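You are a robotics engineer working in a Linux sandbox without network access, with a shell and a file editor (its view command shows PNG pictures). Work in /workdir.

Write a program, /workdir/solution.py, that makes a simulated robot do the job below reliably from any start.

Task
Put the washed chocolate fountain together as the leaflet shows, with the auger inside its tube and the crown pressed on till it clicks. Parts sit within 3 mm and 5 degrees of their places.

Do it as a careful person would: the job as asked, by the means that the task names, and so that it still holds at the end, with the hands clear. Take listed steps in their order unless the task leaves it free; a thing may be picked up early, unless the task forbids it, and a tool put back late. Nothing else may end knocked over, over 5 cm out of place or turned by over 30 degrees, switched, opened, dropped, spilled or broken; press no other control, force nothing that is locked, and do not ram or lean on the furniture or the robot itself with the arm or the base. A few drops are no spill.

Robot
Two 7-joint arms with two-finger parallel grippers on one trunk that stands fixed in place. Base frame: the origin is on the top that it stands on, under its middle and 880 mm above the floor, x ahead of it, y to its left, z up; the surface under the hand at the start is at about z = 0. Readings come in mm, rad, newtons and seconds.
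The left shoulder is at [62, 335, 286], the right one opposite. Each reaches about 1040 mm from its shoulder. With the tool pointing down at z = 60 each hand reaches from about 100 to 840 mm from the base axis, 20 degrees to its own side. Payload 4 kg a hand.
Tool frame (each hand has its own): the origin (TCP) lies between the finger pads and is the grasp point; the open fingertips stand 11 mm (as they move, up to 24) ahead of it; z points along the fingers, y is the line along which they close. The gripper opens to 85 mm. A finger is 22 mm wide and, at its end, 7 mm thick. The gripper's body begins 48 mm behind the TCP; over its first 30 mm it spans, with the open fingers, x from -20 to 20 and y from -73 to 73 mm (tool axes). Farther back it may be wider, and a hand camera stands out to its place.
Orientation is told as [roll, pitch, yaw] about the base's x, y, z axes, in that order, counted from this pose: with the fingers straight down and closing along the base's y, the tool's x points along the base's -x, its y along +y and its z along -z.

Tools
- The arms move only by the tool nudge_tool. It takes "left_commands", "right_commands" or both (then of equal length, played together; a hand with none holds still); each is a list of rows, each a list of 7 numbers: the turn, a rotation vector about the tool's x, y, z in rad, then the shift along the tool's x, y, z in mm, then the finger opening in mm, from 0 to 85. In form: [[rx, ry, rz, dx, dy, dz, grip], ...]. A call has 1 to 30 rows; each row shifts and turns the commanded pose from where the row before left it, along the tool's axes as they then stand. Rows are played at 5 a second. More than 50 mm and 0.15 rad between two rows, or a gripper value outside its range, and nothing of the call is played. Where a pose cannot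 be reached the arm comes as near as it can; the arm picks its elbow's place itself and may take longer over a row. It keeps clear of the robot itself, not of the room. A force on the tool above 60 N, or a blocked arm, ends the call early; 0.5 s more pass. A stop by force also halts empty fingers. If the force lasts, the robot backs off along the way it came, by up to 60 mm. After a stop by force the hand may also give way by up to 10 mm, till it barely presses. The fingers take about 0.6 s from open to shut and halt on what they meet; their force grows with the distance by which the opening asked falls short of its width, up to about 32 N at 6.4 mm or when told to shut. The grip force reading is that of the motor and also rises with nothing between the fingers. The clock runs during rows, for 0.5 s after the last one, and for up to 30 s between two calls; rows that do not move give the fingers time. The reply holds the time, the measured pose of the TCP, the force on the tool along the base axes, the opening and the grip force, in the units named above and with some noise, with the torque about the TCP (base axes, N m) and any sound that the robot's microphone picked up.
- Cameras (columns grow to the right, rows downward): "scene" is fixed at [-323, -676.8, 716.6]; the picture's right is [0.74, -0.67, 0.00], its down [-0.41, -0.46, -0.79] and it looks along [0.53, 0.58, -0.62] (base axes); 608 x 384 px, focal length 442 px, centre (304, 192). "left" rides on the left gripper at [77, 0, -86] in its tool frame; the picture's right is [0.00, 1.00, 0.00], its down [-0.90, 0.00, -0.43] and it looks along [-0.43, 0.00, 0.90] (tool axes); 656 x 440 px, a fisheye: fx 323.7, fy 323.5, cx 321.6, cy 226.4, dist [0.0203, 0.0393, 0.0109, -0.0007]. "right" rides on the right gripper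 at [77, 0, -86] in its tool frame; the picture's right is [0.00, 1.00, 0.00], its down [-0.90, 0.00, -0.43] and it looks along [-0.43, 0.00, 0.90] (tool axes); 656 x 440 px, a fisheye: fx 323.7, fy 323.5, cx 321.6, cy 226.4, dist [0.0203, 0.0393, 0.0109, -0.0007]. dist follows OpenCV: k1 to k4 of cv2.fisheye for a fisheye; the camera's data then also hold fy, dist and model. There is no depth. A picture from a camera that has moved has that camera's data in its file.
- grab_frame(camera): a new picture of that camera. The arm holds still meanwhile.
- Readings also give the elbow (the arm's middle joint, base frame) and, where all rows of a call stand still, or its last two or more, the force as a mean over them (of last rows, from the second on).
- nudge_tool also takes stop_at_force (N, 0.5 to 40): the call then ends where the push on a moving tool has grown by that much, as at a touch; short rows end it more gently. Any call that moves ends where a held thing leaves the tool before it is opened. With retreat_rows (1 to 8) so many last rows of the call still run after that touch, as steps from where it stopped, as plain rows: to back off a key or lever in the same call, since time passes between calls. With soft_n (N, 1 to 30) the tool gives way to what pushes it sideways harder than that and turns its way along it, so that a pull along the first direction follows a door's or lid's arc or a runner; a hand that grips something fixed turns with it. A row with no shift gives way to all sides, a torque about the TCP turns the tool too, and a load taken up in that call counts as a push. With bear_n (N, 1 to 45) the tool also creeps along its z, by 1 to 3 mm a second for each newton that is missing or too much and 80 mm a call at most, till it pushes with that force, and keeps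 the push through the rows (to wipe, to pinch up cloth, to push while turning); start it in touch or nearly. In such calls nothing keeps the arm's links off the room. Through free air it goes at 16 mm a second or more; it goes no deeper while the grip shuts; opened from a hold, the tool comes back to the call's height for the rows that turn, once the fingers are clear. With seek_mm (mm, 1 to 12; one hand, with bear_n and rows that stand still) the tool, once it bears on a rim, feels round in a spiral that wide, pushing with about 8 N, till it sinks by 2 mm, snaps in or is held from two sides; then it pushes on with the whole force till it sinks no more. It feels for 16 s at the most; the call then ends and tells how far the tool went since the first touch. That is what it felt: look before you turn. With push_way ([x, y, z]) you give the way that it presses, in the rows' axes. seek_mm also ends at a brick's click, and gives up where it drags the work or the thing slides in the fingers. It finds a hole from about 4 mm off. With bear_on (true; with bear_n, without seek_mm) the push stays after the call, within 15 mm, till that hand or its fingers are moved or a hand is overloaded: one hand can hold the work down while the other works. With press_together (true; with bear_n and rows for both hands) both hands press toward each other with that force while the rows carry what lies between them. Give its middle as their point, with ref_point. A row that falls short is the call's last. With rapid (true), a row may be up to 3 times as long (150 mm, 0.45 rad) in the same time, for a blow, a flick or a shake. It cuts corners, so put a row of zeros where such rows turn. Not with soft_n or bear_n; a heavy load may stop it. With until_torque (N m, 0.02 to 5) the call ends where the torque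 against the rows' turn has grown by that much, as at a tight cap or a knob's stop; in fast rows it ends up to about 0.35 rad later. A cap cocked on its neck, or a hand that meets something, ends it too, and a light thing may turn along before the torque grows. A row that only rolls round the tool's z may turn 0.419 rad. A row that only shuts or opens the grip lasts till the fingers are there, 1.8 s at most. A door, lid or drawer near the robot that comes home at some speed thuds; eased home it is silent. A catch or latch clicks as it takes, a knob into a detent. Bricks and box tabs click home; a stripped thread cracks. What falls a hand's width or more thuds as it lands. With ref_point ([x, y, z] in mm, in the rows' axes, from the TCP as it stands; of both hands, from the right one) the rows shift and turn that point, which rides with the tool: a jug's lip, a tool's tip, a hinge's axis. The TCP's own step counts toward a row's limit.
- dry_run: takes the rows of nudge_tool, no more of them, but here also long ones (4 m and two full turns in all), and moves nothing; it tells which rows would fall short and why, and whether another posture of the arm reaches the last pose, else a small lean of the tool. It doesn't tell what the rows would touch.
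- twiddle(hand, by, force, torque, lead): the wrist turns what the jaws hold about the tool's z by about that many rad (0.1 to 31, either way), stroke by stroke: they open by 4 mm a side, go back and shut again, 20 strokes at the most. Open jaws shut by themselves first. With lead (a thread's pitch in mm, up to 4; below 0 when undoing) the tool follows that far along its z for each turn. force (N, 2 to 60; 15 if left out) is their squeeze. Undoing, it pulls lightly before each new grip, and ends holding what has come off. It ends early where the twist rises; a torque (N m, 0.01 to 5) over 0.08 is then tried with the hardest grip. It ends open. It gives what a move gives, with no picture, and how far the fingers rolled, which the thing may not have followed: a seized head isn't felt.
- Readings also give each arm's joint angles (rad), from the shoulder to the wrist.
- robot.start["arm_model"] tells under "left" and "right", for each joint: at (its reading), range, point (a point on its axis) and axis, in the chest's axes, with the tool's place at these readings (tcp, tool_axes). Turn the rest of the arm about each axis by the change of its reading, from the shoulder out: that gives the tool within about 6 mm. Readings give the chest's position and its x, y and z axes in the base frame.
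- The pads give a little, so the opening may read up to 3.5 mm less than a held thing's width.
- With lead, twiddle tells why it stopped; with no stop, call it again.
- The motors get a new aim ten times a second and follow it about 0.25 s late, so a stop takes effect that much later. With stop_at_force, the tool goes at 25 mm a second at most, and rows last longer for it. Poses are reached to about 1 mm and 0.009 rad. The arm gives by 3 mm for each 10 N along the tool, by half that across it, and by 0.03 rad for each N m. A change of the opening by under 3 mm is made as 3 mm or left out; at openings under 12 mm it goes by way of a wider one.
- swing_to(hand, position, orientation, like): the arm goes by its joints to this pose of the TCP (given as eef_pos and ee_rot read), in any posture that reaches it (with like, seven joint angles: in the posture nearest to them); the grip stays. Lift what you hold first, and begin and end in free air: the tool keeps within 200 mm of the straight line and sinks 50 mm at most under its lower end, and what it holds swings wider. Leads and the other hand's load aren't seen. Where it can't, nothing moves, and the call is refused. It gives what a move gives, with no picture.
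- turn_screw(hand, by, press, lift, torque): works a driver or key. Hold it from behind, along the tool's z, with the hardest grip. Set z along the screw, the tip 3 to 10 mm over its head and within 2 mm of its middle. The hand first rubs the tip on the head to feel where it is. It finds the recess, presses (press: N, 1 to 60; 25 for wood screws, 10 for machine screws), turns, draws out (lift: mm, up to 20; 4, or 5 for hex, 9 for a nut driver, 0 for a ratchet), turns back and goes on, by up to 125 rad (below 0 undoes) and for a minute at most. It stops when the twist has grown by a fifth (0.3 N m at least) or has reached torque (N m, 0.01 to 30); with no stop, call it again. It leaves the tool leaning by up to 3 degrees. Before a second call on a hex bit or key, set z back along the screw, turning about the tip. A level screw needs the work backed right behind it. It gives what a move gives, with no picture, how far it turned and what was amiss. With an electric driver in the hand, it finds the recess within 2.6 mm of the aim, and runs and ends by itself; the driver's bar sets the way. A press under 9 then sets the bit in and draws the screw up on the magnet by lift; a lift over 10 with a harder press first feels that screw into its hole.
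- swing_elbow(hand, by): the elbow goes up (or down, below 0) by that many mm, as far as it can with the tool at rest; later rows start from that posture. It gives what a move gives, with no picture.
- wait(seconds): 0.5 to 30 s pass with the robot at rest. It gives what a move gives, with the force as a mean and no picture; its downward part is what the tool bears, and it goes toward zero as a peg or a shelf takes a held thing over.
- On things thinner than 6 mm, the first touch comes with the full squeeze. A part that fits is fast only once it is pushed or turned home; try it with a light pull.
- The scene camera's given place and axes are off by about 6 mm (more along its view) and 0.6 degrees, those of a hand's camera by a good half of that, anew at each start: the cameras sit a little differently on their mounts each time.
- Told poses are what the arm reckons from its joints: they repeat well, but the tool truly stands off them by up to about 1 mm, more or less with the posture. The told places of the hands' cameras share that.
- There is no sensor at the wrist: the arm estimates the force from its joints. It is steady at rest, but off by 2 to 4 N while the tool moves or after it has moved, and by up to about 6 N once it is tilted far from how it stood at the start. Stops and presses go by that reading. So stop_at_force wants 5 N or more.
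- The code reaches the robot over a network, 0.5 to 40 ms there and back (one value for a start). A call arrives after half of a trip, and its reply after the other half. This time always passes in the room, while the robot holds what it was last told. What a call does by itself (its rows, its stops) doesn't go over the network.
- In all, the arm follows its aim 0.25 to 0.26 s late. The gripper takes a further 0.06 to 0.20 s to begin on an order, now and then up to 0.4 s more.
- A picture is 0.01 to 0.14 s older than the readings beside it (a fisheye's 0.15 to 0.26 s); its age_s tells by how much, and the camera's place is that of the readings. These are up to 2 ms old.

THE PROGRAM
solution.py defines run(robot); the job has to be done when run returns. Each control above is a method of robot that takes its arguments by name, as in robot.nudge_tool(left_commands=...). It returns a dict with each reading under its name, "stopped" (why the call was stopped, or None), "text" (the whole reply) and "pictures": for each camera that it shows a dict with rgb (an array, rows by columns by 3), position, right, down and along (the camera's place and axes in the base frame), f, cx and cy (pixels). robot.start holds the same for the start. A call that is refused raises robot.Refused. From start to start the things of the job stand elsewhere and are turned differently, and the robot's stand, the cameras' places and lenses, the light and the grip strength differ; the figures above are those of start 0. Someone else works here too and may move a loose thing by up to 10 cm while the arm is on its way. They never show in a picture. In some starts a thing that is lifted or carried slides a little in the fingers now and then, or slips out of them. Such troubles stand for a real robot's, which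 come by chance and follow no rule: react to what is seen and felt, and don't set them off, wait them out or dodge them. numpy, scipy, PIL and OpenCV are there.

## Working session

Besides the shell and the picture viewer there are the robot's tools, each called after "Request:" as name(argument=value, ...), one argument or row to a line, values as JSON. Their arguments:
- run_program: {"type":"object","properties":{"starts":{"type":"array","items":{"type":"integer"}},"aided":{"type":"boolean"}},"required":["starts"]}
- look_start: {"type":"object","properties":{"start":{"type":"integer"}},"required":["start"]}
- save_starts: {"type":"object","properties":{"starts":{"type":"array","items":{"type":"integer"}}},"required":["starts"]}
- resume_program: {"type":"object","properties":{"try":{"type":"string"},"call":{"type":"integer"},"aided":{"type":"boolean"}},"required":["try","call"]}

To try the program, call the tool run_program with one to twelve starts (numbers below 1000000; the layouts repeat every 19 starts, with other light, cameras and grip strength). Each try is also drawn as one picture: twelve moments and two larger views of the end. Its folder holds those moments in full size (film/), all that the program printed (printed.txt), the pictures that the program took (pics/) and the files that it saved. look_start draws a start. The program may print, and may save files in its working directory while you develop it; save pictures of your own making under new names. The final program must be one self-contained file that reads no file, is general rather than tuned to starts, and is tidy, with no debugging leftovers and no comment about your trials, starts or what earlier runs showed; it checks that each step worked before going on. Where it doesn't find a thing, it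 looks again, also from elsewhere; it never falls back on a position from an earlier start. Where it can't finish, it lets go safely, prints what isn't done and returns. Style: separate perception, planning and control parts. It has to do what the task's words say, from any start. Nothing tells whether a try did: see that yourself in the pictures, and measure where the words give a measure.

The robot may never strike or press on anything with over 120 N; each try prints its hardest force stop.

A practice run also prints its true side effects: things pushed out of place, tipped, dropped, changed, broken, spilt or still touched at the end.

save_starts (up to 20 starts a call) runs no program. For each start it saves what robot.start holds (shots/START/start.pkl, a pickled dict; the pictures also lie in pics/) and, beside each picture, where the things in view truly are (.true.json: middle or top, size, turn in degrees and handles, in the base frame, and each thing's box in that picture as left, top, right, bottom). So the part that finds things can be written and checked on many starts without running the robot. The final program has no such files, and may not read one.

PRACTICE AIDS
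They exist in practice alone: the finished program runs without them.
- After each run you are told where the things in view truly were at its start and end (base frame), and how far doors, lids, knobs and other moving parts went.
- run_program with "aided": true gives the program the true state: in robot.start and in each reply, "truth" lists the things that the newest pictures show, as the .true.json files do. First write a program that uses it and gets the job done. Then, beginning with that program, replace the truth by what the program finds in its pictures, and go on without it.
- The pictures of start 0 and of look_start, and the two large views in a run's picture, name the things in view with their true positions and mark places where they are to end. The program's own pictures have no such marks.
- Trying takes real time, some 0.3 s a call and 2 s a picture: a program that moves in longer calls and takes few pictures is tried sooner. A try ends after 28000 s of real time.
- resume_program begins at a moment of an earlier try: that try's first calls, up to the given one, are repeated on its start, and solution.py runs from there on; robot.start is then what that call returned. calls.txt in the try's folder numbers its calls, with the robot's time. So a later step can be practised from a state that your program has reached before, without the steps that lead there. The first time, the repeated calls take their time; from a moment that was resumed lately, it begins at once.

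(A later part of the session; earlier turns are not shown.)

```bash
cd /workdir; cut -c1-220 runs/025_start44/log.txt | tail -90
```

```text
2116   travel left #0 0.77 rad 9.5s tcp [242.1,193.6,237.6] q [0.4,-0.1,-0.2,2.2,-0.0,1.1,0.2] qerr 0.26
2116   shot 246 left wall 2488
2121   travel left #0 1.67 rad 4.3s tcp [243.9,163.1,235.8] q [0.3,-0.0,-0.4,2.1,-0.0,1.0,-1.5] qerr 0.42
2121   shot 247 left wall 2493
2121   closer <mid 0.14 [218.4,351.2,38.7] t27.5 err[-40.6,168.2,10.7] T131> <mid 0.19 [254.2,169.0,22.9] t0.0 err[-4.8,-14.0,-5.1] T131>
2132   swing left 1.14 rad 11.1s
2132   travel left #0 1.13 rad 11.1s tcp [279.1,507.7,292.7] q [0.6,-0.6,0.8,2.2,0.6,1.1,-0.6] qerr 0.04
2132   shot 248 left wall 2508
2134   travel left #0 0.40 rad 2.3s tcp [274.1,340.4,291.7] q [0.8,-0.6,0.4,2.3,0.4,1.1,-0.6] qerr 0.22
2134   shot 249 left wall 2512
2137   travel left #0 0.39 rad 2.7s tcp [276.5,136.0,294.5] q [0.9,-0.2,-0.0,2.1,0.3,1.0,-0.8] qerr 0.08
2137   shot 250 left wall 2516
2137 candidates <mid 0.19 [251.9,169.9,14.9] t0.0 err[-7.1,-13.1,-13.1] T131> <mid 0.17 [469.3,146.6,14.9] t0.0 err[210.3,-36.4,-13.1] T131> <mid 0.15 [495.1,157.4,31.7] t19.2 err[236.1,-25.6,3.7] T131>
2143   travel left #0 0.93 rad 6.4s tcp [276.3,145.3,196.4] q [0.8,0.1,0.2,2.2,-0.0,0.9,0.1] qerr 0.15
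2143   shot 251 left wall 2524
2148   travel left #0 1.45 rad 5.1s tcp [276.3,195.4,195.8] q [0.7,0.0,0.2,2.2,-0.0,0.9,-1.3] qerr 0.17
2148   shot 252 left wall 2529
2148   closer <mid 0.14 [252.0,171.4,14.9] t0.0 err[-7.0,-11.6,-13.1] T131>
2156   swing left 0.74 rad 2.6s
2158   travel left #0 1.45 rad 10.1s tcp [216.2,609.4,290.3] q [0.8,-0.2,1.6,1.9,0.2,1.2,-1.3] qerr 0.07
2161   travel right #0 0.54 rad 2.2s tcp [276.3,-512.9,292.4] q [0.6,-0.6,0.8,2.2,0.5,1.1,-0.2] qerr 0.12
2161   shot 253 right wall 2541
2163   travel right #0 0.51 rad 2.3s tcp [275.1,-340.0,292.4] q [0.7,-0.6,0.3,2.3,0.3,1.1,-0.5] qerr 0.11
2163   shot 254 right wall 2545
2166   travel right #0 0.44 rad 2.8s tcp [275.9,-136.5,294.4] q [0.8,-0.2,-0.1,2.2,0.2,0.9,-0.8] qerr 0.17
2166   shot 255 right wall 2549
2166 candidates <mid 0.21 [505.7,30.8,22.9] t0.0 err[246.7,-152.2,-5.1] T131> <mid 0.12 [485.7,189.7,14.9] t0.0 err[226.7,6.7,-13.1] T131> <mid 0.11 [233.4,311.0,30.0] t18.9 err[-25.6,128.0,2.0] T131>
2175   swing right 1.05 rad 3.4s
2175   travel right #0 1.50 rad 8.9s tcp [214.9,-610.3,290.2] q [0.8,-0.5,1.4,1.9,0.5,1.4,-0.6] qerr 0.04
2184   MOVED chocolate fountain leaflet [539.0, 283.0, 133.0] [538.0, 270.0, 133.0] T 0 0
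2184   swing left 0.80 rad 3.5s
2184   travel left #0 2.13 rad 9.6s tcp [482.2,54.5,195.7] q [1.4,0.6,1.3,2.2,1.5,-0.9,-1.3] qerr 0.09
2184   shot 256 left wall 2565
2188   swing left 0.76 rad 3.7s
2192   travel left #0 1.99 rad 7.5s tcp [481.6,7.6,196.0] q [1.4,0.8,0.7,1.4,0.3,1.1,-1.8] qerr 0.15
2192   shot 257 left wall 2571
2192   closer <mid 0.26 [482.7,4.6,30.2] t16.6 err[223.7,-178.4,2.2] T131>
2192 TROUBLE the middle tier was not found
2192 SEARCH middle tier <mid 0.30 [252.6,172.9,37.8] t29.1 err[-6.4,-10.1,9.8] T131>
2199   travel left #0 1.10 rad 6.8s tcp [305.5,158.7,281.9] q [1.7,-0.3,0.7,2.2,0.5,1.0,-1.0] qerr 0.19
2199   shot 258 left wall 2578
2206   swing left 1.98 rad 6.9s
2206   travel left #0 1.99 rad 6.9s tcp [214.6,240.0,282.9] q [-0.3,-0.4,-0.5,2.2,-0.2,1.3,-2.2] qerr 0.02
2206   shot 259 left wall 2584
2206 candidates <mid 0.25 [207.0,353.9,64.7] t36.4 err[-52.0,170.9,36.7] T131> <mid 0.16 [236.6,189.7,44.4] t36.3 err[-22.4,6.7,16.4] T131> <mid 0.15 [250.4,184.2,75.7] t61.0 err[-8.6,1.2,47.7] T131>
2221   travel left #0 2.87 rad 15.9s tcp [231.5,329.2,247.3] q [0.4,-0.3,0.3,2.3,0.1,1.1,0.6] qerr 0.33
2221   shot 260 left wall 2602
2225   travel left #0 1.21 rad 3.6s tcp [230.5,378.4,246.7] q [-0.1,-0.3,0.1,2.3,0.0,1.1,-0.6] qerr 0.16
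2225   shot 261 left wall 2606
2225   closer <mid 0.17 [204.3,349.3,35.3] t28.6 err[-54.7,166.3,7.3] T131>
2231   travel left #0 0.60 rad 6.1s tcp [293.2,496.6,292.7] q [-0.3,-0.2,0.0,2.1,0.4,1.0,-1.2] qerr 0.01
2231   shot 262 left wall 2614
2233   travel left #0 0.36 rad 2.3s tcp [281.4,321.4,291.7] q [0.0,-0.3,-0.3,2.2,0.2,1.1,-1.2] qerr 0.33
2233   shot 263 left wall 2617
2237   swing left 1.09 rad 3.9s
2237   travel left #0 0.95 rad 3.9s tcp [278.3,117.4,291.9] q [1.0,0.0,-0.1,2.0,0.4,1.2,-1.8] qerr 0.15
2237   shot 264 left wall 2621
2237 candidates <mid 0.27 [251.5,169.1,14.9] t0.0 err[-7.5,-13.9,-13.1] T131> <mid 0.20 [465.3,145.2,22.9] t0.0 err[206.3,-37.8,-5.1] T131> <mid 0.14 [492.3,5.7,14.9] t0.0 err[233.3,-177.3,-13.1] T131>
2245   travel left #0 1.88 rad 7.4s tcp [275.4,145.6,196.8] q [0.8,0.1,0.1,2.2,-0.0,0.9,0.1] qerr 0.07
2245   shot 265 left wall 2629
2248   travel left #0 1.43 rad 3.8s tcp [276.0,192.9,197.2] q [0.7,0.0,0.2,2.2,-0.0,0.9,-1.3] qerr 0.17
2248   shot 266 left wall 2633
2248   closer <mid 0.16 [252.0,171.7,22.9] t0.0 err[-7.0,-11.3,-5.1] T131>
2255   travel left #0 0.90 rad 6.8s tcp [380.2,168.3,202.6] q [0.7,0.1,0.2,2.3,0.2,0.5,-0.4] qerr 0.17
2255   shot 267 left wall 2641
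2261   swing left 0.58 rad 2.4s
2261   travel left #0 1.48 rad 5.7s tcp [441.4,121.6,195.5] q [1.4,0.6,0.7,1.9,0.5,0.9,-1.9] qerr 0.01
2261   shot 268 left wall 2647
2261   closer <mid 0.16 [252.0,171.7,22.9] t0.0 err[-7.0,-11.3,-5.1] T131> <mid 0.18 [494.5,141.6,14.9] t0.0 err[235.5,-41.4,-13.1] T131>
2274   travel left #0 0.91 rad 13.1s tcp [215.2,608.4,288.1] q [0.8,-0.3,1.5,1.9,0.4,1.3,-2.0] qerr 0.10
2277   travel right #0 0.81 rad 2.8s tcp [293.6,-495.4,291.7] q [0.6,-0.3,0.7,2.2,0.6,1.1,-1.5] qerr 0.21
2277   shot 269 right wall 2660
2279   travel right #0 0.45 rad 2.5s tcp [281.4,-322.7,293.7] q [0.8,-0.3,0.2,2.2,0.4,1.2,-1.6] qerr 0.32
2279   shot 270 right wall 2663
2283   travel right #0 0.35 rad 3.2s tcp [280.4,-118.5,293.0] q [1.0,0.0,-0.1,2.0,0.4,1.2,-1.8] qerr 0.11
2283   shot 271 right wall 2667
2283 candidates <mid 0.23 [505.4,32.5,22.9] t0.0 err[246.4,-150.5,-5.1] T131> <mid 0.12 [265.2,-392.1,14.9] t0.0 err[6.2,-575.1,-13.1] T131> <mid 0.10 [249.4,-669.3,14.9] t0.0 err[-9.6,-852.3,-13.1] T131>
2292   travel right #0 1.51 rad 9.8s tcp [215.3,-609.2,290.1] q [0.8,-0.5,1.4,1.9,0.5,1.4,-1.6] qerr 0.11
2299   swing left 0.67 rad 2.5s
2302   MOVED chocolate fountain leaflet [538.0, 270.0, 133.0] [539.0, 266.0, 133.0] T 0 0
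2302   swing left 0.80 rad 2.8s
2302   travel left #0 2.17 rad 9.7s tcp [481.5,56.5,195.5] q [1.4,0.6,1.3,2.2,1.5,-0.9,-1.3] qerr 0.09
2302   shot 272 left wall 2685
2306   swing left 0.76 rad 3.7s
2310   travel left #0 1.99 rad 7.4s tcp [481.4,8.6,196.3] q [1.4,0.8,0.7,1.4,0.3,1.1,-1.8] qerr 0.15
2310   shot 273 left wall 2692
2310   closer <mid 0.24 [482.7,4.8,30.0] t18.2 err[223.7,-178.2,2.0] T131>
2310 TROUBLE the middle tier was not found
2325   travel left #0 1.41 rad 15.2s tcp [214.5,609.9,290.5] q [0.9,-0.6,1.3,1.9,0.6,1.5,-2.3] qerr 0.42
2325 END wall 2704.59
```

```bash
cd /workdir; cat src/40_kin.py src/45_plan.py
```

```text
# ======================================================================================
# Planning: arms, clearances and ways
# ======================================================================================

class Chain:
    """The kinematics of one arm, for batches of postures."""

    def __init__(self, model, chest, chest_axes):
        self.at = np.array(model["at"])
        self.limits = np.array(model["range"])
        self.points = chest + np.array(model["point"]) @ chest_axes
        self.axes = unit(np.array(model["axis"]) @ chest_axes)
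        self.tcp = chest + np.array(model["tcp"]) @ chest_axes
        self.tool = Rotation.from_matrix((np.array(model["tool_axes"]) @ chest_axes).T).as_matrix()
        self.cross = transposed(np.cross(self.axes[:, None], np.eye(3)))
        tcp, self.upright_tool, points, axes = self.forward(np.zeros(7))
        self.signs = np.sign(axes[:, 1] + axes[:, 2])
        self.shoulder = points[1]
        self.upper, self.fore, self.hand = np.diff([*points[[1, 3, 5], 2], tcp[2]])

    def forward(self, q):
        """TCP, tool axes, and a point and the axis of each joint."""
        rotation = np.broadcast_to(np.eye(3), q.shape[:-1] + (3, 3))
        shift = np.zeros(q.shape[:-1] + (3,))
        points, axes = [], []
        for i in range(7):
            points.append(rotation @ self.points[i] + shift)
            axes.append(rotation @ self.axes[i])
            a, k = (q[..., i] - self.at[i])[..., None, None], self.cross[i]
            rotation = rotation @ (np.eye(3) + np.sin(a) * k + (1 - np.cos(a)) * (k @ k))
            shift = points[-1] - rotation @ self.points[i]
        return rotation @ self.tcp + shift, rotation @ self.tool, np.stack(points, -2), np.stack(axes, -2)

    def follow(self, q, tcp, tool, rounds=2):
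        """Go toward a pose by least joint motion, as the arm does.  Gives the posture and the miss."""
        for _ in range(rounds):
            now, now_tool, points, axes = self.forward(q)
            twist = np.cross(transposed(now_tool), transposed(tool)).sum(axis=-2) / 2
            miss = np.concatenate([(tcp - now) / 1000, twist], axis=-1)
            columns = np.concatenate([np.cross(axes, now[..., None, :] - points) / 1000, axes], axis=-1)
            pull = np.linalg.solve(transposed(columns) @ columns + 2e-5 * np.eye(6), miss[..., None])
            q = q + np.clip((columns @ pull)[..., 0], -0.4, 0.4)
        return q, 1000 * norm(miss[..., :3]) + 300 * norm(miss[..., 3:])

    def postures(self, tcp, tool):
        """Postures for each pose, over elbow swivels and both wrist bends: (pose index, q)."""
        grid = itertools.product(range(len(tcp)), np.radians([0, -22, 22, -45, 45]), (1, -1))
        grid = np.array(list(grid)).reshape(-1, 3)
        index, swivel, bend = grid[:, 0].astype(int), grid[:, 1:2], grid[:, 2]
        reach = tcp[index] - self.hand * tool[index, :, 2] - self.shoulder
        length = norm(reach)[:, None]
        usable = (length[:, 0] > 245) & (length[:, 0] < self.upper + self.fore - 15)
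        index, swivel, bend, reach, length = (a[usable] for a in (index, swivel, bend, reach, length))
        if not len(index):
            return index, np.zeros((0, 7))
        way = reach / length
        across = unit(np.cross(UP, way))
        along = (self.upper ** 2 - self.fore ** 2 + length ** 2) / (2 * length)
        out = np.cross(way, across) * np.cos(swivel) + across * np.sin(swivel)
        upper = unit(way * along + out * np.sqrt(self.upper ** 2 - along ** 2))
        fore = unit(reach - self.upper * upper)
        hinge = unit(np.cross(upper, fore))
        upper_frame, fore_frame = (np.stack([np.cross(hinge, z), hinge, z], axis=-1) for z in (upper, fore))
        ahead, behind = (self._zyz(upper_frame, np.full(len(index), s)) for s in (1, -1))
        wound = [np.abs(a[:, [0, 2]]).max(axis=1, keepdims=True) for a in (ahead, behind)]
        wrist = self._zyz(transposed(fore_frame) @ tool[index] @ self.upright_tool.T, bend)
        q = np.column_stack([np.where(wound[0] <= wound[1], ahead, behind), angle_between(upper, fore), wrist])
        q, miss = self.follow(q * self.signs, tcp[index], tool[index], 4)
        good = (miss < 1) & (self.strain(q) < np.inf)
        return index[good], q[good]

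    @staticmethod
    def _zyz(m, sign):
        return np.column_stack([np.arctan2(sign * m[:, 1, 2], sign * m[:, 0, 2]),
                                sign * np.arccos(np.clip(m[:, 2, 2], -1, 1)),
                                np.arctan2(sign * m[:, 2, 1], -sign * m[:, 2, 0])])

    def strain(self, q):
        """How awkward a posture is: near a joint's end or a straight wrist.  Infinite if too near."""
        room = np.minimum(q - self.limits[:, 0], self.limits[:, 1] - q)
        room = room - [0.35, 0.3, 0.35, 0.04, 0.35, 0.15, 0.35]
        cost = np.sum(np.maximum(1 - room / [0.6, 0.4, 0.6, 0.2, 0.6, 0.3, 0.6], 0) ** 2, axis=-1)
        cost = cost + 1.5 * np.maximum(1 - np.abs(q[..., 5]) / 0.5, 0) ** 2
        return np.where((room > 0).all(axis=-1), cost, np.inf)


FINGERS = 12


def hand_balls(opening):
    """Balls (x, y, z, radius) in the tool frame that cover a hand, its FINGERS first."""
    half, tip = opening / 2, float(fingertip(opening))
    pads = [(x, half + 4, tip - back, 4.5) for x in (-6.5, 6.5) for back in (4.5, 14)]
    links = [(0, half + 9, tip - 30, 11), (0, half + 14, tip - 50, 16), (0, half / 2 + 36, -58, 16),
             (0, 14, -70, 22), (12, 8, -57, 9), (-43, 8, -91, 14), (50, 24, -162, 28)]
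    middle = [(0, 0, -108, 42), (-38, 0, -108, 22), (80, 0, -96, 21), (52, 0, -112, 14), (0, 0, -155, 46),
              (0, 0, -205, 46), (0, 0, -255, 46)]
    paired = [(x, s * y, z, r) for x, y, z, r in pads + links for s in (1, -1)]
    return np.array(paired + middle)


def load_balls(body):
    """Balls that cover a body, in the frame that its pose is given in."""
    radius, height = body.shape.radius, body.shape.height
    if body.shape.long:
        centres = [body.at(h) for h in np.linspace(radius, height - radius, 7)]
        return np.column_stack([centres, np.full(7, radius)])
    ring = heading(np.arange(12) * np.pi / 6) * (radius - height / 2) @ basis(body.axis).T + body.middle
    return np.column_stack([np.vstack([ring, body.middle]), np.full(13, height / 2)])


def placed_balls(balls, tcp, tool):
    centres = tcp[..., None, :] + balls[:, :3] @ transposed(tool)
    return np.concatenate([centres, np.broadcast_to(balls[:, 3:], centres.shape[:-1] + (1,))], axis=-1)


def arm_balls(points):
    """Balls that cover an arm from its wrist to its shoulder, for its joints' points."""
    shoulder, elbow, wrist = (points[..., i, None, :] for i in (1, 3, 5))
    centres = np.concatenate([wrist + (elbow - wrist) * np.linspace(0, 1, 5)[:, None],
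                              elbow + (shoulder - elbow) * np.linspace(0.2, 0.8, 4)[:, None]], axis=-2)
    radii = np.array([52, 46, 46, 50, 62, 55, 55, 55, 55.0])[:, None]
    return np.concatenate([centres, np.broadcast_to(radii, centres.shape[:-1] + (1,))], axis=-1)


def rod_distance(points, a, b):
    a, way = np.asarray(a, float), np.asarray(b, float) - a
    share = np.clip(np.sum((points - a) * way, axis=-1) / np.sum(way * way, axis=-1), 0, 1)
    return norm(points - a - share[..., None] * way)


def box_distance(points, low, high):
    return norm(points - np.clip(points, low, high))


def way_through(nodes, clear):
    """A short way from the first node to the second, by links that pass the test `clear`; or None."""
    lengths = norm(nodes[:, None] - nodes)
    costs = 0.3 + lengths + 0.6 * lengths ** 2
    for _ in range(120):
        following = dijkstra(costs, indices=1, return_predecessors=True)[1]
        if following[0] < 0:
            break
        path = [0]
        while path[-1] != 1:
            path.append(following[path[-1]])
        path = np.array(path)
        blocked = np.flatnonzero(~clear(nodes[path[:-1]], nodes[path[1:]]))
        if not len(blocked):
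            way = [0]
            while way[-1] < len(path) - 1:
                ahead = clear(nodes[path[way[-1:]]], nodes[path[way[-1] + 1:]])
                way.append(way[-1] + 1 + max(np.flatnonzero(ahead), default=0))
            return list(nodes[path[way[1:]]])
        for a, b in zip(path[blocked], path[blocked + 1]):
            alike = np.outer(lengths[a] < 0.3 * lengths[a, b], lengths[b] < 0.3 * lengths[a, b])
            costs += 2.0 * (alike | alike.T)
            costs[a, b] = costs[b, a] = np.inf
    return None


@dataclass
class Room:
    """What one arm has to keep clear of: furniture, the robot itself and the parts."""

    # Boxes, by two corners, as near as they may be: the wall shelf, and tall things at the back and far right.
    SHELF = np.array([[345, -np.inf, 510], [np.inf, np.inf, np.inf]])
    TALL = np.array([[[515, -np.inf, 0], [np.inf, -300, 280]], [[375, -np.inf, 0], [np.inf, -790, 310]]])
    LEAFLET_FOOT, LEAFLET_SLOPE = 470.0, 0.73
    LEVERS = np.array([550, 550, 450, 450, 300, 300, 100])  # about how far the hand moves for a rad of each joint
    CROWDED_FROM = 340.0                             # crockery may stand on the counter behind this
    ABOVE_FLAT, ABOVE_LOW, ABOVE_ALL = 32.0, 90.0, 155.0    # over boards; low parts; anything loose

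    chain: Chain
    bodies: list
    other_arm: np.ndarray                            # balls that cover it
    floor: float                                     # how high the hand keeps on its ways

    @property
    def travel_height(self):
        return self.floor + 18

    def lift_height(self, point):
        """How high a hand at this point has to rise before it may travel."""
        below = [body for body in self.bodies if norm((body.middle - point)[:2]) < 75]
        return max([self.floor, *(body.top[2] for body in below)]) + 18

    def without(self, *shapes):
        return replace(self, bodies=[body for body in self.bodies if body.shape not in shapes])

    def down_to(self, q, balls):
        """The room, its floor lowered if need be to let the hand be in these postures."""
        z, radii = np.moveaxis(placed_balls(balls, *self.chain.forward(q)[:2])[..., 2:], -1, 0)
        return replace(self, floor=min(self.floor, (z - radii).min() - 16))

    def headroom(self, q, balls):
        """The least distance from the wall shelf of the arm and of these balls on its tool."""
        tcp, tool, points, _ = self.chain.forward(q)
        every = np.concatenate([placed_balls(balls, tcp, tool), arm_balls(points)], axis=-2)
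        return (box_distance(every[..., :3], *self.SHELF) - every[..., 3]).min(axis=-1)

    def gap(self, q, balls, floor=None):
        """The least clearance of the arm and of these balls on its tool."""
        tcp, tool, points, _ = self.chain.forward(q)
        on_tool = placed_balls(balls, tcp, tool)
        every = np.concatenate([on_tool, arm_balls(points)], axis=-2)
        centres, (x, _, z, radii) = every[..., :3], np.moveaxis(every, -1, 0)
        fixed = [z - (self.floor if floor is None else floor),
                 *(box_distance(centres, *box) for box in (self.SHELF, *self.TALL)),
                 (self.LEAFLET_FOOT + self.LEAFLET_SLOPE * z - x) / np.hypot(1, self.LEAFLET_SLOPE),
                 rod_distance(centres, (0, 0, 0), (0, 0, 100)) - 85,
                 rod_distance(centres, (0, 0, 100), (-200, 0, 1000)) - 40,
                 *(body.distance(centres) for body in self.bodies)]
        gaps = [(np.minimum.reduce(fixed) - radii).min(axis=-1)]
        shoulder = self.chain.shoulder
        for a, b in ((shoulder * [1, 1, 0], shoulder), (shoulder * [1, -1, 0], shoulder * [1, -1, 1]),
                     (shoulder, points[..., 3, None, :])):
            gaps.append((rod_distance(on_tool[..., :3], a, b) - 55 - on_tool[..., 3]).min(axis=-1))
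        for *centre, radius in self.other_arm:
            gaps.append((norm(centres - centre) - radii).min(axis=-1) - radius - 15)
        return np.minimum.reduce(gaps)

    def crowding(self, q, balls):
        """How far the hand reaches, low down, into the crowded back of the counter."""
        x, _, z, radii = np.moveaxis(placed_balls(balls, *self.chain.forward(q)[:2]), -1, 0)
        return np.maximum(np.minimum(x + radii - self.CROWDED_FROM, self.ABOVE_ALL + radii - z), 0).max(axis=-1)

    def passable(self, start, goal, balls, haste=10.0):
        """A test for the postures on a way: well clear of all, but for a stretch from an end that is not.

        There the clearance has to grow by `haste` mm for each rad that the joints move.
        """
        ends = np.array([start, goal])
        gaps, crowdings = self.gap(ends, balls) - 3, self.crowding(ends, balls) + 8

        def test(q):
            gained = haste * np.maximum(norm(q[..., None, :] - ends) - 0.3, 0)
            least = np.minimum((gaps + gained).min(axis=-1), 15)
            most = np.maximum((crowdings - 2 * gained).max(axis=-1), 8)
            return (self.gap(q, balls) > least) & (self.crowding(q, balls) < most)
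        return test

    def waypoints(self, start, goal, balls, spacing):
        """Free postures, no nearer to each other than the spacing, that a way might lead through."""
        random = np.random.default_rng(0)
        places = random.uniform([140, -620, self.floor + 40], [330, 620, 400], (160, 3))
        tools = tool_axes(heading(random.uniform(0, 2 * np.pi, 160)), UP, random.uniform(0, 0.9, 160))
        between = start + (goal - start) * np.clip(random.uniform(-0.2, 1.2, (1500, 1)), 0, 1)
        between += random.normal(0, 1, (1500, 7)) * random.choice([1, 2.5, 4.5], (1500, 1)) * (0.1 + spacing / 6)
        q = np.vstack([self.chain.postures(places, tools)[1], between[self.chain.strain(between) < np.inf]])
        q = q[(self.gap(q, balls) > 24) & (self.crowding(q, balls) < 1) & (self.chain.forward(q)[1][:, 2, 2] < -0.1)]
        q = q[np.argsort((norm(q - start) + norm(q - goal)) * random.uniform(1, 1.5, len(q)))]
        return q[~np.tril(norm(q[:, None] - q) < spacing, -1).any(axis=1)][:350]

    def route(self, start, goal, balls):
        """Postures that lead by straight joint moves from start to goal, or None."""
        def clear(passable, a, b):
            shares = np.linspace(0, 1, 3 + int((np.abs(b - a) @ self.LEVERS).max() / 55))[1:-1, None, None]
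            return passable(a + (b - a) * shares).all(axis=0)

        for spacing, haste in ((0.25, 40.0), (0.45, 20.0), (0.7, 10.0)):
            test = partial(clear, self.passable(start, goal, balls, haste))
            if test(start[None], goal[None])[0]:
                return [goal]
            way = way_through(np.vstack([start, goal, self.waypoints(start, goal, balls, spacing)]), test)
            if way:
                return way
        return None

    def glide(self, start, goal, balls):
        """The tool poses of a joint move, if the arm can follow them safely by itself; else None."""
        count = 1 + int(max(norm(goal - start), np.abs(goal - start).sum() / 2) / 0.11)
        poses = list(zip(*self.chain.forward(np.linspace(start, goal, count + 1)[1:])[:2]))
        path = [start]
        for pose in poses:
            path.append(self.chain.follow(path[-1], *pose, rounds=3)[0])
        path = np.array(path)
        steady = np.abs(path[-1] - goal).max() < 0.45 and np.abs(np.diff(path, axis=0)).max() < 0.2
        safe = (self.chain.strain(path[1:]) < 2.5).all() and self.passable(start, goal, balls)(path).all()
        return poses if steady and safe else None


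def steps_between(a, b, length=25.0, angle=0.13):
    """Poses from a to b (each a batch of TCPs and tool axes), straight and evenly turning."""
    twist = turn_vector(transposed(a[1]) @ b[1])
    count = max(1, int(np.ceil(max(norm(b[0] - a[0]).max() / length, norm(twist).max() / angle))))
    return [(a[0] + (b[0] - a[0]) * k / count, a[1] @ turn(twist * k / count)) for k in range(1, count + 1)]


def rehearse(chain, q, poses):
    """Play straight moves through the poses from postures q.  Gives each leg's postures, and a cost."""
    now, legs, worst, travel = chain.forward(q)[:2], [], np.zeros(len(q)), np.zeros(len(q))
    for pose in poses:
        leg = []
        for step in steps_between(now, pose, 30.0, 0.2):
            before = q
            q, miss = chain.follow(q, *step)
            travel += norm(q - before)
            lost = (miss > 12) | (np.abs(q - before).max(axis=1) > 0.55)
            worst = np.where(lost, np.inf, np.maximum(worst, chain.strain(q)))
            leg.append(q)
        legs.append(np.array(leg))
        now = pose
    return legs, worst + 0.15 * travel



CAMERA_PLACE = np.array([77.0, 0.0, -86.0])      # in the tool frame
CAMERA_PITCH = 0.444                             # the camera looks this far toward the fingers


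def plan_view(room, start, balls, target, distance, azimuth=None, slant=0.1):
    """Postures, best first, whose camera sees the target from this distance.

    The line of sight is about `slant` off the vertical; `azimuth` is where the camera's side of
    the hand should point.
    """
    grid = np.array(list(itertools.product(np.radians(np.arange(-180, 180, 15)), np.radians([0, 20, 40, 60]),
                                           (-0.25, -0.05, 0.15))))
    toward, lean, in_picture = grid.T
    tool = tool_axes(heading(toward), UP, lean)
    sight = CAMERA_PITCH + in_picture
    ray = np.column_stack([-np.sin(sight), np.zeros(len(grid)), np.cos(sight)])
    tcp = target - apply(tool, CAMERA_PLACE + distance * ray)
    cost = 3 * np.abs(np.abs(lean - sight) - slant) + np.abs(in_picture + 0.1)
    if azimuth is not None:
        cost += 2 * angle_between(heading(toward), heading(azimuth))
    index, q = room.chain.postures(tcp, tool)
    q = q[np.argsort(cost[index] + room.chain.strain(q) + 0.4 * norm(q - start))][:400]
    return q[(room.gap(q, balls) > 15) & (room.crowding(q, balls) < 1)]


def plan_parking(room, start, balls):
    """Postures, best first, at the arm's own end of the counter, out of the other arm's way."""
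    side = np.sign(room.chain.shoulder[1])
    toward = np.radians(np.arange(-180, 180, 30))
    tcp = np.tile([215.0, 610.0 * side, 290.0], (len(toward), 1))
    _, q = room.chain.postures(tcp, tool_axes(heading(toward), UP, np.zeros(len(toward))))
    q = q[np.argsort(2 * room.chain.strain(q) + 0.4 * norm(q - start))]
    return q[room.gap(q, balls) > 15]
```

```bash
cd /workdir; grep -nE "PICK|TROUBLE|DROP|FAKE|MOVED|gripped|SET DOWN|SEARCH|way out|!" runs/025_start44/log.txt | cut -c1-200 | head -90; ls runs/025_start44
```

```text
40:87 PICK bowl right cost 0.89 lean 0.20 depth 25 toward [0.2,-1.0,0.0]   
49:95 gripped 41.70 [0.5,1.6,1.8] [0.1,-0.1,-0.2]
72:129 PICK auger right cost 2.17 lean 0.20 depth 38 toward [-0.0,1.0,0.0]   
81:137 gripped 23.70 [0.9,0.6,2.2] [-0.5,-0.2,0.2]
104:149 DROP auger from [249.9,30.5,242.1]
105:150   ! ['heard: thud']
106:152 TROUBLE the auger slipped (made)
107:154 SEARCH auger <aug 0.39 [249.9,30.2,241.2] t0.6 err[-53.1,-30.8,155.2] T82>
135:237 PICK auger left cost 5.57 lean 1.30 depth 64 toward [0.3,-0.1,-1.0]   
144:246 gripped 23.70 [-2.8,-0.6,0.8] [-0.1,0.2,-0.4]
145:246 way out [-11.6,-3.1,12.0]
156:270 SET DOWN <aug 0.00 [335.0,-105.0,67.5] t0.0 err[-0.0,-1.0,-0.5]>
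161:298 PICK auger right cost 2.04 lean 0.20 depth 64 toward [1.0,-0.0,0.0]   
170:305 gripped 23.70 [0.8,0.2,1.6] [-0.6,-0.2,-0.5]
198:329 PICK tube right cost 2.26 lean 0.40 depth 36 toward [0.8,-0.6,0.0]   
207:338 gripped 32.40 [0.7,1.5,1.6] [-0.0,-0.1,-0.3]
238:375 PICK spacer collar right cost 2.21 lean 0.85 depth 11 toward [-0.4,0.9,-0.0]   
247:383 gripped 42.00 [0.0,-0.2,1.4] [0.4,0.2,0.5]
273:418 PICK large tier right cost 2.02 lean 0.60 depth 9.50 toward [0.6,0.8,-0.0]   
282:425 gripped 41.70 [-0.1,1.6,2.4] [0.3,0.2,-0.9]
310:455 PICK middle tier right cost 1.19 lean 0.60 depth 9.50 toward [1.0,0.3,-0.0]   
319:463 gripped 40.80 [0.0,0.4,1.7] [-0.5,0.3,-0.0]
337:471 DROP middle tier from [207.3,128.2,233.3]
338:474 TROUBLE the middle tier slipped (made)
339:476 SEARCH middle tier <mid 0.49 [207.2,128.1,233.3] t0.2 err[75.2,-58.9,218.3] T180>
357:550 PICK middle tier right cost 1.14 lean 0.60 depth 9.50 toward [1.0,0.0,-0.0]   
366:558 gripped 41.10 [-0.5,1.5,1.8] [0.8,-0.9,-1.7]
367:558   ! ['stopped in row 2 (right hand): the held thing left the tool; the commanded pose is now the measured one']
368:558 TROUBLE the middle tier slipped out of the right hand
369:562 SEARCH middle tier <mid 0.00 [131.9,186.7,48.8] t4.9 err[-3.1,-14.3,33.8] T180>
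390:646 PICK middle tier right cost 1.26 lean 0.60 depth 9.50 toward [0.2,1.0,0.0]   
399:653 gripped 41.10 [-0.9,0.1,-0.6] [-0.1,-0.4,-0.2]
412:658   MOVED fountain crown [267.0, 223.0, 20.0] [273.0, 227.0, 20.0] T 0 0
413:658   ! ['heard: thud', 'stopped in row 6 (right hand): the held thing left the tool; the commanded pose is now the measured one']
415:658 TROUBLE the middle tier slipped out of the right hand
416:660 SEARCH middle tier <mid 0.34 [203.7,231.0,187.7] t10.8 err[-55.3,48.0,159.7] T131>
477:825   MOVED chocolate fountain leaflet [532.0, 356.0, 133.0] [538.0, 288.0, 133.0] T 0 0
485:833 TROUBLE the middle tier was not found
486:833 SEARCH middle tier <mid 0.34 [203.7,231.0,187.7] t10.8 err[-55.3,48.0,159.7] T131>
511:888 TROUBLE the middle tier was not found
512:888 SEARCH middle tier <mid 0.34 [203.7,231.0,187.7] t10.8 err[-55.3,48.0,159.7] T131>
566:1022 TROUBLE the middle tier was not found
567:1022 SEARCH middle tier <mid 0.34 [203.7,231.0,187.7] t10.8 err[-55.3,48.0,159.7] T131>
626:1157 TROUBLE the middle tier was not found
627:1157 SEARCH middle tier <mid 0.34 [203.7,231.0,187.7] t10.8 err[-55.3,48.0,159.7] T131>
667:1278 TROUBLE the middle tier was not found
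668:1278 SEARCH middle tier <mid 0.34 [203.7,231.0,187.7] t10.8 err[-55.3,48.0,159.7] T131>
712:1405 TROUBLE the middle tier was not found
713:1405 SEARCH middle tier <mid 0.34 [203.7,231.0,187.7] t10.8 err[-55.3,48.0,159.7] T131>
744:1482 TROUBLE the middle tier was not found
745:1482 SEARCH middle tier <mid 0.34 [203.7,231.0,187.7] t10.8 err[-55.3,48.0,159.7] T131>
799:1613 TROUBLE the middle tier was not found
800:1613 SEARCH middle tier <mid 0.34 [203.7,231.0,187.7] t10.8 err[-55.3,48.0,159.7] T131>
853:1745 TROUBLE the middle tier was not found
854:1745 SEARCH middle tier <mid 0.34 [203.7,231.0,187.7] t10.8 err[-55.3,48.0,159.7] T131>
894:1845 TROUBLE the middle tier was not found
895:1845 SEARCH middle tier <mid 0.34 [203.7,231.0,187.7] t10.8 err[-55.3,48.0,159.7] T131>
916:1934 PICK middle tier right cost 4.24 lean 0.60 depth 9.50 toward [0.1,-0.9,-0.4]   
925:1941 gripped 0.00 [0.3,1.0,0.6] [0.6,-1.1,-0.4]
926:1943 TROUBLE the fingers did not close on the middle tier alone
927:1944 SEARCH middle tier <mid 0.30 [252.6,172.9,37.8] t29.1 err[-6.4,-10.1,9.8] T131>
967:2068 TROUBLE the middle tier was not found
968:2068 SEARCH middle tier <mid 0.30 [252.6,172.9,37.8] t29.1 err[-6.4,-10.1,9.8] T131>
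1011:2184   MOVED chocolate fountain leaflet [539.0, 283.0, 133.0] [538.0, 270.0, 133.0] T 0 0
1019:2192 TROUBLE the middle tier was not found
1020:2192 SEARCH middle tier <mid 0.30 [252.6,172.9,37.8] t29.1 err[-6.4,-10.1,9.8] T131>
1061:2302   MOVED chocolate fountain leaflet [538.0, 270.0, 133.0] [539.0, 266.0, 133.0] T 0 0
1069:2310 TROUBLE the middle tier was not found
calls.txt
film
film.png
log.txt
pics
printed.txt
shot001.pkl
shot002.pkl
shot003.pkl
shot004.pkl
shot005.pkl
shot006.pkl
shot007.pkl
shot008.pkl
shot009.pkl
shot010.pkl
shot011.pkl
shot012.pkl
shot013.pkl
shot014.pkl
shot015.pkl
shot016.pkl
shot017.pkl
shot018.pkl
shot019.pkl
shot020.pkl
shot021.pkl
shot022.pkl
shot023.pkl
shot024.pkl
shot025.pkl
shot026.pkl
shot027.pkl
shot028.pkl
shot029.pkl
shot030.pkl
shot031.pkl
shot032.pkl
shot033.pkl
shot034.pkl
shot035.pkl
shot036.pkl
shot037.pkl
shot038.pkl
shot039.pkl
shot040.pkl
shot041.pkl
shot042.pkl
shot043.pkl
shot044.pkl
shot045.pkl
shot046.pkl
shot047.pkl
shot048.pkl
shot049.pkl
shot050.pkl
shot051.pkl
shot052.pkl
shot053.pkl
shot054.pkl
shot055.pkl
shot056.pkl
shot057.pkl
shot058.pkl
shot059.pkl
shot060.pkl
shot061.pkl
shot062.pkl
shot063.pkl
shot064.pkl
shot065.pkl
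shot066.pkl
shot067.pkl
shot068.pkl
shot069.pkl
shot070.pkl
shot071.pkl
shot072.pkl
shot073.pkl
shot074.pkl
shot075.pkl
shot076.pkl
shot077.pkl
shot078.pkl
shot079.pkl
shot080.pkl
shot081.pkl
shot082.pkl
shot083.pkl
shot084.pkl
shot085.pkl
shot086.pkl
shot087.pkl
shot088.pkl
shot089.pkl
shot090.pkl
shot091.pkl
shot092.pkl
shot093.pkl
shot094.pkl
shot095.pkl
shot096.pkl
shot097.pkl
shot098.pkl
shot099.pkl
shot100.pkl
shot101.pkl
shot102.pkl
shot103.pkl
shot104.pkl
shot105.pkl
shot106.pkl
shot107.pkl
shot108.pkl
shot109.pkl
shot110.pkl
shot111.pkl
shot112.pkl
shot113.pkl
shot114.pkl
shot115.pkl
shot116.pkl
shot117.pkl
shot118.pkl
shot119.pkl
shot120.pkl
shot121.pkl
shot122.pkl
shot123.pkl
shot124.pkl
shot125.pkl
shot126.pkl
shot127.pkl
shot128.pkl
shot129.pkl
shot130.pkl
shot131.pkl
shot132.pkl
shot133.pkl
shot134.pkl
shot135.pkl
shot136.pkl
shot137.pkl
shot138.pkl
shot139.pkl
shot140.pkl
shot141.pkl
shot142.pkl
shot143.pkl
shot144.pkl
shot145.pkl
shot146.pkl
shot147.pkl
shot148.pkl
shot149.pkl
shot150.pkl
shot151.pkl
shot152.pkl
shot153.pkl
shot154.pkl
shot155.pkl
shot156.pkl
shot157.pkl
shot158.pkl
shot159.pkl
shot160.pkl
shot161.pkl
shot162.pkl
shot163.pkl
shot164.pkl
shot165.pkl
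shot166.pkl
shot167.pkl
shot168.pkl
shot169.pkl
shot170.pkl
shot171.pkl
shot172.pkl
shot173.pkl
shot174.pkl
shot175.pkl
shot176.pkl
shot177.pkl
shot178.pkl
shot179.pkl
shot180.pkl
shot181.pkl
shot182.pkl
shot183.pkl
shot184.pkl
shot185.pkl
shot186.pkl
shot187.pkl
shot188.pkl
shot189.pkl
shot190.pkl
shot191.pkl
shot192.pkl
shot193.pkl
shot194.pkl
shot195.pkl
shot196.pkl
shot197.pkl
shot198.pkl
shot199.pkl
shot200.pkl
shot201.pkl
shot202.pkl
shot203.pkl
shot204.pkl
shot205.pkl
shot206.pkl
shot207.pkl
shot208.pkl
shot209.pkl
shot210.pkl
shot211.pkl
shot212.pkl
shot213.pkl
shot214.pkl
shot215.pkl
shot216.pkl
shot217.pkl
shot218.pkl
shot219.pkl
shot220.pkl
shot221.pkl
shot222.pkl
shot223.pkl
shot224.pkl
shot225.pkl
shot226.pkl
shot227.pkl
shot228.pkl
shot229.pkl
shot230.pkl
shot231.pkl
shot232.pkl
shot233.pkl
shot234.pkl
shot235.pkl
shot236.pkl
shot237.pkl
shot238.pkl
shot239.pkl
shot240.pkl
shot241.pkl
shot242.pkl
shot243.pkl
shot244.pkl
shot245.pkl
shot246.pkl
shot247.pkl
shot248.pkl
shot249.pkl
shot250.pkl
shot251.pkl
shot252.pkl
shot253.pkl
shot254.pkl
shot255.pkl
shot256.pkl
shot257.pkl
shot258.pkl
shot259.pkl
shot260.pkl
shot261.pkl
shot262.pkl
shot263.pkl
shot264.pkl
shot265.pkl
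shot266.pkl
shot267.pkl
shot268.pkl
shot269.pkl
shot270.pkl
shot271.pkl
shot272.pkl
shot273.pkl
solution.py
```

```bash
cd /workdir; sed -n '336,420p;466,484p' runs/025_start44/log.txt | cut -c1-230
```

```text
468 guide <tub 0.42 [267.3,68.1,129.9] t0.0 err[-1.7,-0.9,-0.1]> [-0.5,0.0,-0.1]
471 DROP middle tier from [207.3,128.2,233.3]
474 TROUBLE the middle tier slipped (made)
476 SEARCH middle tier <mid 0.49 [207.2,128.1,233.3] t0.2 err[75.2,-58.9,218.3] T180>
490   travel right #0 2.56 rad 14.0s tcp [215.0,-608.9,290.9] q [0.1,0.1,1.2,1.9,-0.1,1.2,0.7] qerr 0.40
497   travel left #0 1.46 rad 7.0s tcp [207.9,127.9,308.2] q [0.7,-0.1,-0.2,2.0,-0.0,1.3,-0.6] qerr 0.25
497   shot 59 left wall 822
503   swing left 1.59 rad 5.7s
503   travel left #0 1.59 rad 5.7s tcp [168.8,194.3,283.3] q [-0.5,-0.5,-0.7,2.2,-0.3,1.4,-2.2] qerr 0.01
503   shot 60 left wall 829
503 candidates <mid 0.44 [132.5,185.4,22.9] t0.0 err[0.5,-1.6,7.9] T180> <mid 0.16 [124.8,171.2,39.4] t38.0 err[-7.2,-15.8,24.4] T180> <mid 0.12 [273.6,213.7,72.0] t52.7 err[141.6,26.7,57.0] T180>
517   swing left 1.27 rad 13.6s
517   travel left #0 1.26 rad 13.6s tcp [156.7,160.8,204.6] q [-0.4,0.5,-2.0,2.3,0.6,1.1,-1.1] qerr 0.04
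517   shot 61 left wall 847
522   swing left 0.51 rad 2.0s
522   travel left #0 0.87 rad 4.9s tcp [151.7,205.1,196.8] q [-0.1,-0.3,-1.3,2.4,0.1,1.0,-2.0] qerr 0.05
522   shot 62 left wall 852
522   closer <mid 0.41 [131.3,185.5,23.0] t0.0 err[-0.7,-1.5,8.0] T180>
534   travel left #0 1.29 rad 12.9s tcp [214.6,609.9,289.9] q [-1.0,0.1,0.0,1.9,0.0,1.2,-2.1] qerr 0.01
547   swing right 1.79 rad 6.6s
550   travel right #0 2.73 rad 14.7s tcp [65.2,182.6,141.7] q [1.5,0.9,-0.8,1.5,-2.1,-1.5,0.7] qerr 0.23
550 PICK middle tier right cost 1.14 lean 0.60 depth 9.50 toward [1.0,0.0,-0.0]   
551   shot 63 right wall 880
551 seen <mid 0.53 [131.7,186.0,21.9] t4.5 err[-0.3,-1.0,6.9] T180> [0.5,0.5,-1.1]
551 still 0.58 of 0.53
553   shot 64 right wall 884
553 seen <mid 0.49 [131.7,185.8,21.3] t4.8 err[-0.3,-1.2,6.3] T180> [-0.0,-0.2,-0.5]
553 still 0.47 of 0.49
556 feel [18.8,1.6,-23.1] -> [18.7,2.0,-22.8] F [-0.6,1.8,1.7] False
556 at grip [0.1,-0.5,-0.3]
558 gripped 41.10 [-0.5,1.5,1.8] [0.8,-0.9,-1.7]
558   ! ['stopped in row 2 (right hand): the held thing left the tool; the commanded pose is now the measured one']
558 TROUBLE the middle tier slipped out of the right hand
562 SEARCH middle tier <mid 0.00 [131.9,186.7,48.8] t4.9 err[-3.1,-14.3,33.8] T180>
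570   swing right 2.04 rad 8.4s
576   swing right 1.03 rad 3.1s
576   travel right #0 2.70 rad 14.3s tcp [215.2,-610.2,290.2] q [0.2,0.2,1.5,1.9,-0.2,1.3,0.8] qerr 0.06
582   swing left 1.04 rad 3.3s
594   travel left #0 2.15 rad 17.6s tcp [93.4,119.3,283.8] q [-0.1,0.5,-2.1,2.1,0.5,1.4,-0.0] qerr 0.01
594   shot 65 left wall 920
605   swing left 1.82 rad 6.0s
605   travel left #0 1.44 rad 11.3s tcp [184.0,200.7,281.4] q [0.1,-0.6,-0.7,2.2,-0.1,1.1,-1.0] qerr 0.01
605   shot 66 left wall 931
605 candidates <mid 0.43 [133.5,200.5,22.9] t0.0 err[-1.5,-0.5,7.9] T180> <mid 0.16 [244.5,21.7,129.7] t89.5 err[109.5,-179.3,114.7] T180> <mid 0.16 [31.0,14.3,55.5] t67.9 err[-104.0,-186.7,40.5] T180>
618   swing left 1.22 rad 12.4s
618   travel left #0 1.19 rad 12.4s tcp [157.6,176.3,204.5] q [-0.1,-0.3,-0.9,2.4,-0.2,1.0,0.2] qerr 0.04
618   shot 67 left wall 951
621   travel left #0 0.98 rad 3.6s tcp [118.8,185.6,221.8] q [-0.6,-0.7,-0.8,2.4,-0.5,1.4,-0.8] qerr 0.35
621   shot 68 left wall 955
621   closer <mid 0.45 [134.5,200.4,23.0] t0.0 err[-0.5,-0.6,8.0] T180>
633   travel left #0 0.81 rad 11.5s tcp [215.0,609.9,289.5] q [-1.2,0.1,-0.1,1.9,0.0,1.2,-1.0] qerr 0.12
642   swing right 0.81 rad 2.9s
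644   swing right 0.80 rad 2.8s
646   travel right #0 2.13 rad 12.4s tcp [121.3,134.9,142.2] q [1.0,0.4,-0.6,2.3,-1.1,-0.3,1.1] qerr 0.23
646 PICK middle tier right cost 1.26 lean 0.60 depth 9.50 toward [0.2,1.0,0.0]   
647   shot 69 right wall 981
647 seen <mid 0.46 [134.9,200.6,20.5] t6.0 err[-0.1,-0.4,5.5] T180> [0.5,0.1,-2.5]
647 still 0.51 of 0.46
649   shot 70 right wall 985
649 seen <mid 0.44 [134.9,200.7,19.8] t6.0 err[-0.1,-0.3,4.8] T180> [0.0,0.1,-0.6]
649 still 0.44 of 0.44
652 feel [3.4,19.5,-23.5] -> [3.0,19.6,-24.3] F [-0.9,-0.7,0.0] False
652 at grip [-0.5,-0.5,0.6]
653 gripped 41.10 [-0.9,0.1,-0.6] [-0.1,-0.4,-0.2]
655   shot 71 right wall 992
655 load <mid 0.34 [135.4,200.0,125.5] t4.0 err[0.4,0.0,6.5] T178> change [-0.5,0.5,0.5] [1.7,-0.1,1.2]
655 CARRY aside [-38.3,82.3,-28.2] 0.00 [0.6]
655 CARRY aside [-76.6,-0.0,-56.1] 0.00 [0.7]
655 CARRY aside [-66.4,47.5,-48.7] 0.00 [0.6]
655 CARRY aside [-38.3,-82.3,-28.0] 0.00 [0.6]
655 CARRY aside [-66.4,-47.5,-48.6] 0.00 [0.6]
655 CARRY aside [-104.9,-0.0,-76.8] 0.52 [0.8]
655 CARRY aside [-90.8,65.0,-66.6] 0.52 [0.7]
655 CARRY aside [-52.4,112.6,-38.5] 0.52 [0.7]
655 CARRY aside [-52.5,-112.6,-38.3] 0.52 [0.6]
655 CARRY aside [-90.8,-65.0,-66.5] 0.52 [0.7]
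658   MOVED fountain crown [267.0, 223.0, 20.0] [273.0, 227.0, 20.0] T 0 0
658   ! ['heard: thud', 'stopped in row 6 (right hand): the held thing left the tool; the commanded pose is now the measured one']
658   travel trouble the middle tier slipped out of the right hand 263 from [1.0,0.5,-0.7,2.2,-1.0,-0.4,1.1]
658 TROUBLE the middle tier slipped out of the right hand
660 SEARCH middle tier <mid 0.34 [203.7,231.0,187.7] t10.8 err[-55.3,48.0,159.7] T131>
664   swing right 0.94 rad 3.8s
672   swing right 0.63 rad 2.1s
672   travel right #0 2.13 rad 12.0s tcp [215.2,-609.7,289.9] q [0.2,0.2,1.5,1.9,-0.2,1.3,0.8] qerr 0.05
677   travel left #0 0.70 rad 4.9s tcp [249.2,258.2,280.6] q [-0.5,-0.6,-0.7,2.2,-0.1,1.1,-0.7] qerr 0.06
797   swing right 1.68 rad 5.7s
797   travel right #0 1.69 rad 5.7s tcp [261.3,-586.5,283.3] q [0.3,0.2,1.5,1.9,-0.2,1.2,-0.9] qerr 0.02
797   shot 87 right wall 1144
800   swing right 0.47 rad 2.7s
804   travel right #0 1.39 rad 6.6s tcp [293.9,-315.9,292.1] q [0.6,-0.1,0.1,2.1,0.4,1.3,-1.9] qerr 0.10
804   shot 88 right wall 1151
808   travel right #0 0.45 rad 4.3s tcp [294.4,-105.8,292.1] q [0.9,0.2,-0.1,1.7,0.3,1.5,-2.4] qerr 0.08
808   shot 89 right wall 1155
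808 candidates <mid 0.37 [506.8,34.2,22.3] t3.4 err[247.8,-148.8,-5.7] T131> <mid 0.15 [236.8,6.4,22.6] t9.6 err[-22.2,-176.6,-5.4] T131> <mid 0.12 [341.9,-388.4,22.9] t0.0 err[82.9,-571.4,-5.1] T131>
816   travel right #0 1.49 rad 8.5s tcp [214.7,-609.6,290.7] q [0.8,-0.5,1.4,1.9,0.5,1.4,-1.6] qerr 0.11
823   swing left 0.67 rad 2.5s
825   MOVED chocolate fountain leaflet [532.0, 356.0, 133.0] [538.0, 288.0, 133.0] T 0 0
825   swing left 0.81 rad 2.8s
825   travel left #0 2.14 rad 8.9s tcp [483.0,58.6,195.2] q [1.4,0.6,1.3,2.2,1.5,-0.9,-1.3] qerr 0.09
825   shot 90 left wall 1170
829   swing left 0.76 rad 3.6s
833   travel left #0 1.98 rad 7.5s tcp [483.7,10.1,195.0] q [1.4,0.8,0.7,1.4,0.3,1.1,-1.8] qerr 0.13
833   shot 91 left wall 1176
833   closer <mid 0.22 [483.0,4.3,30.4] t17.6 err[224.0,-178.7,2.4] T131>
```

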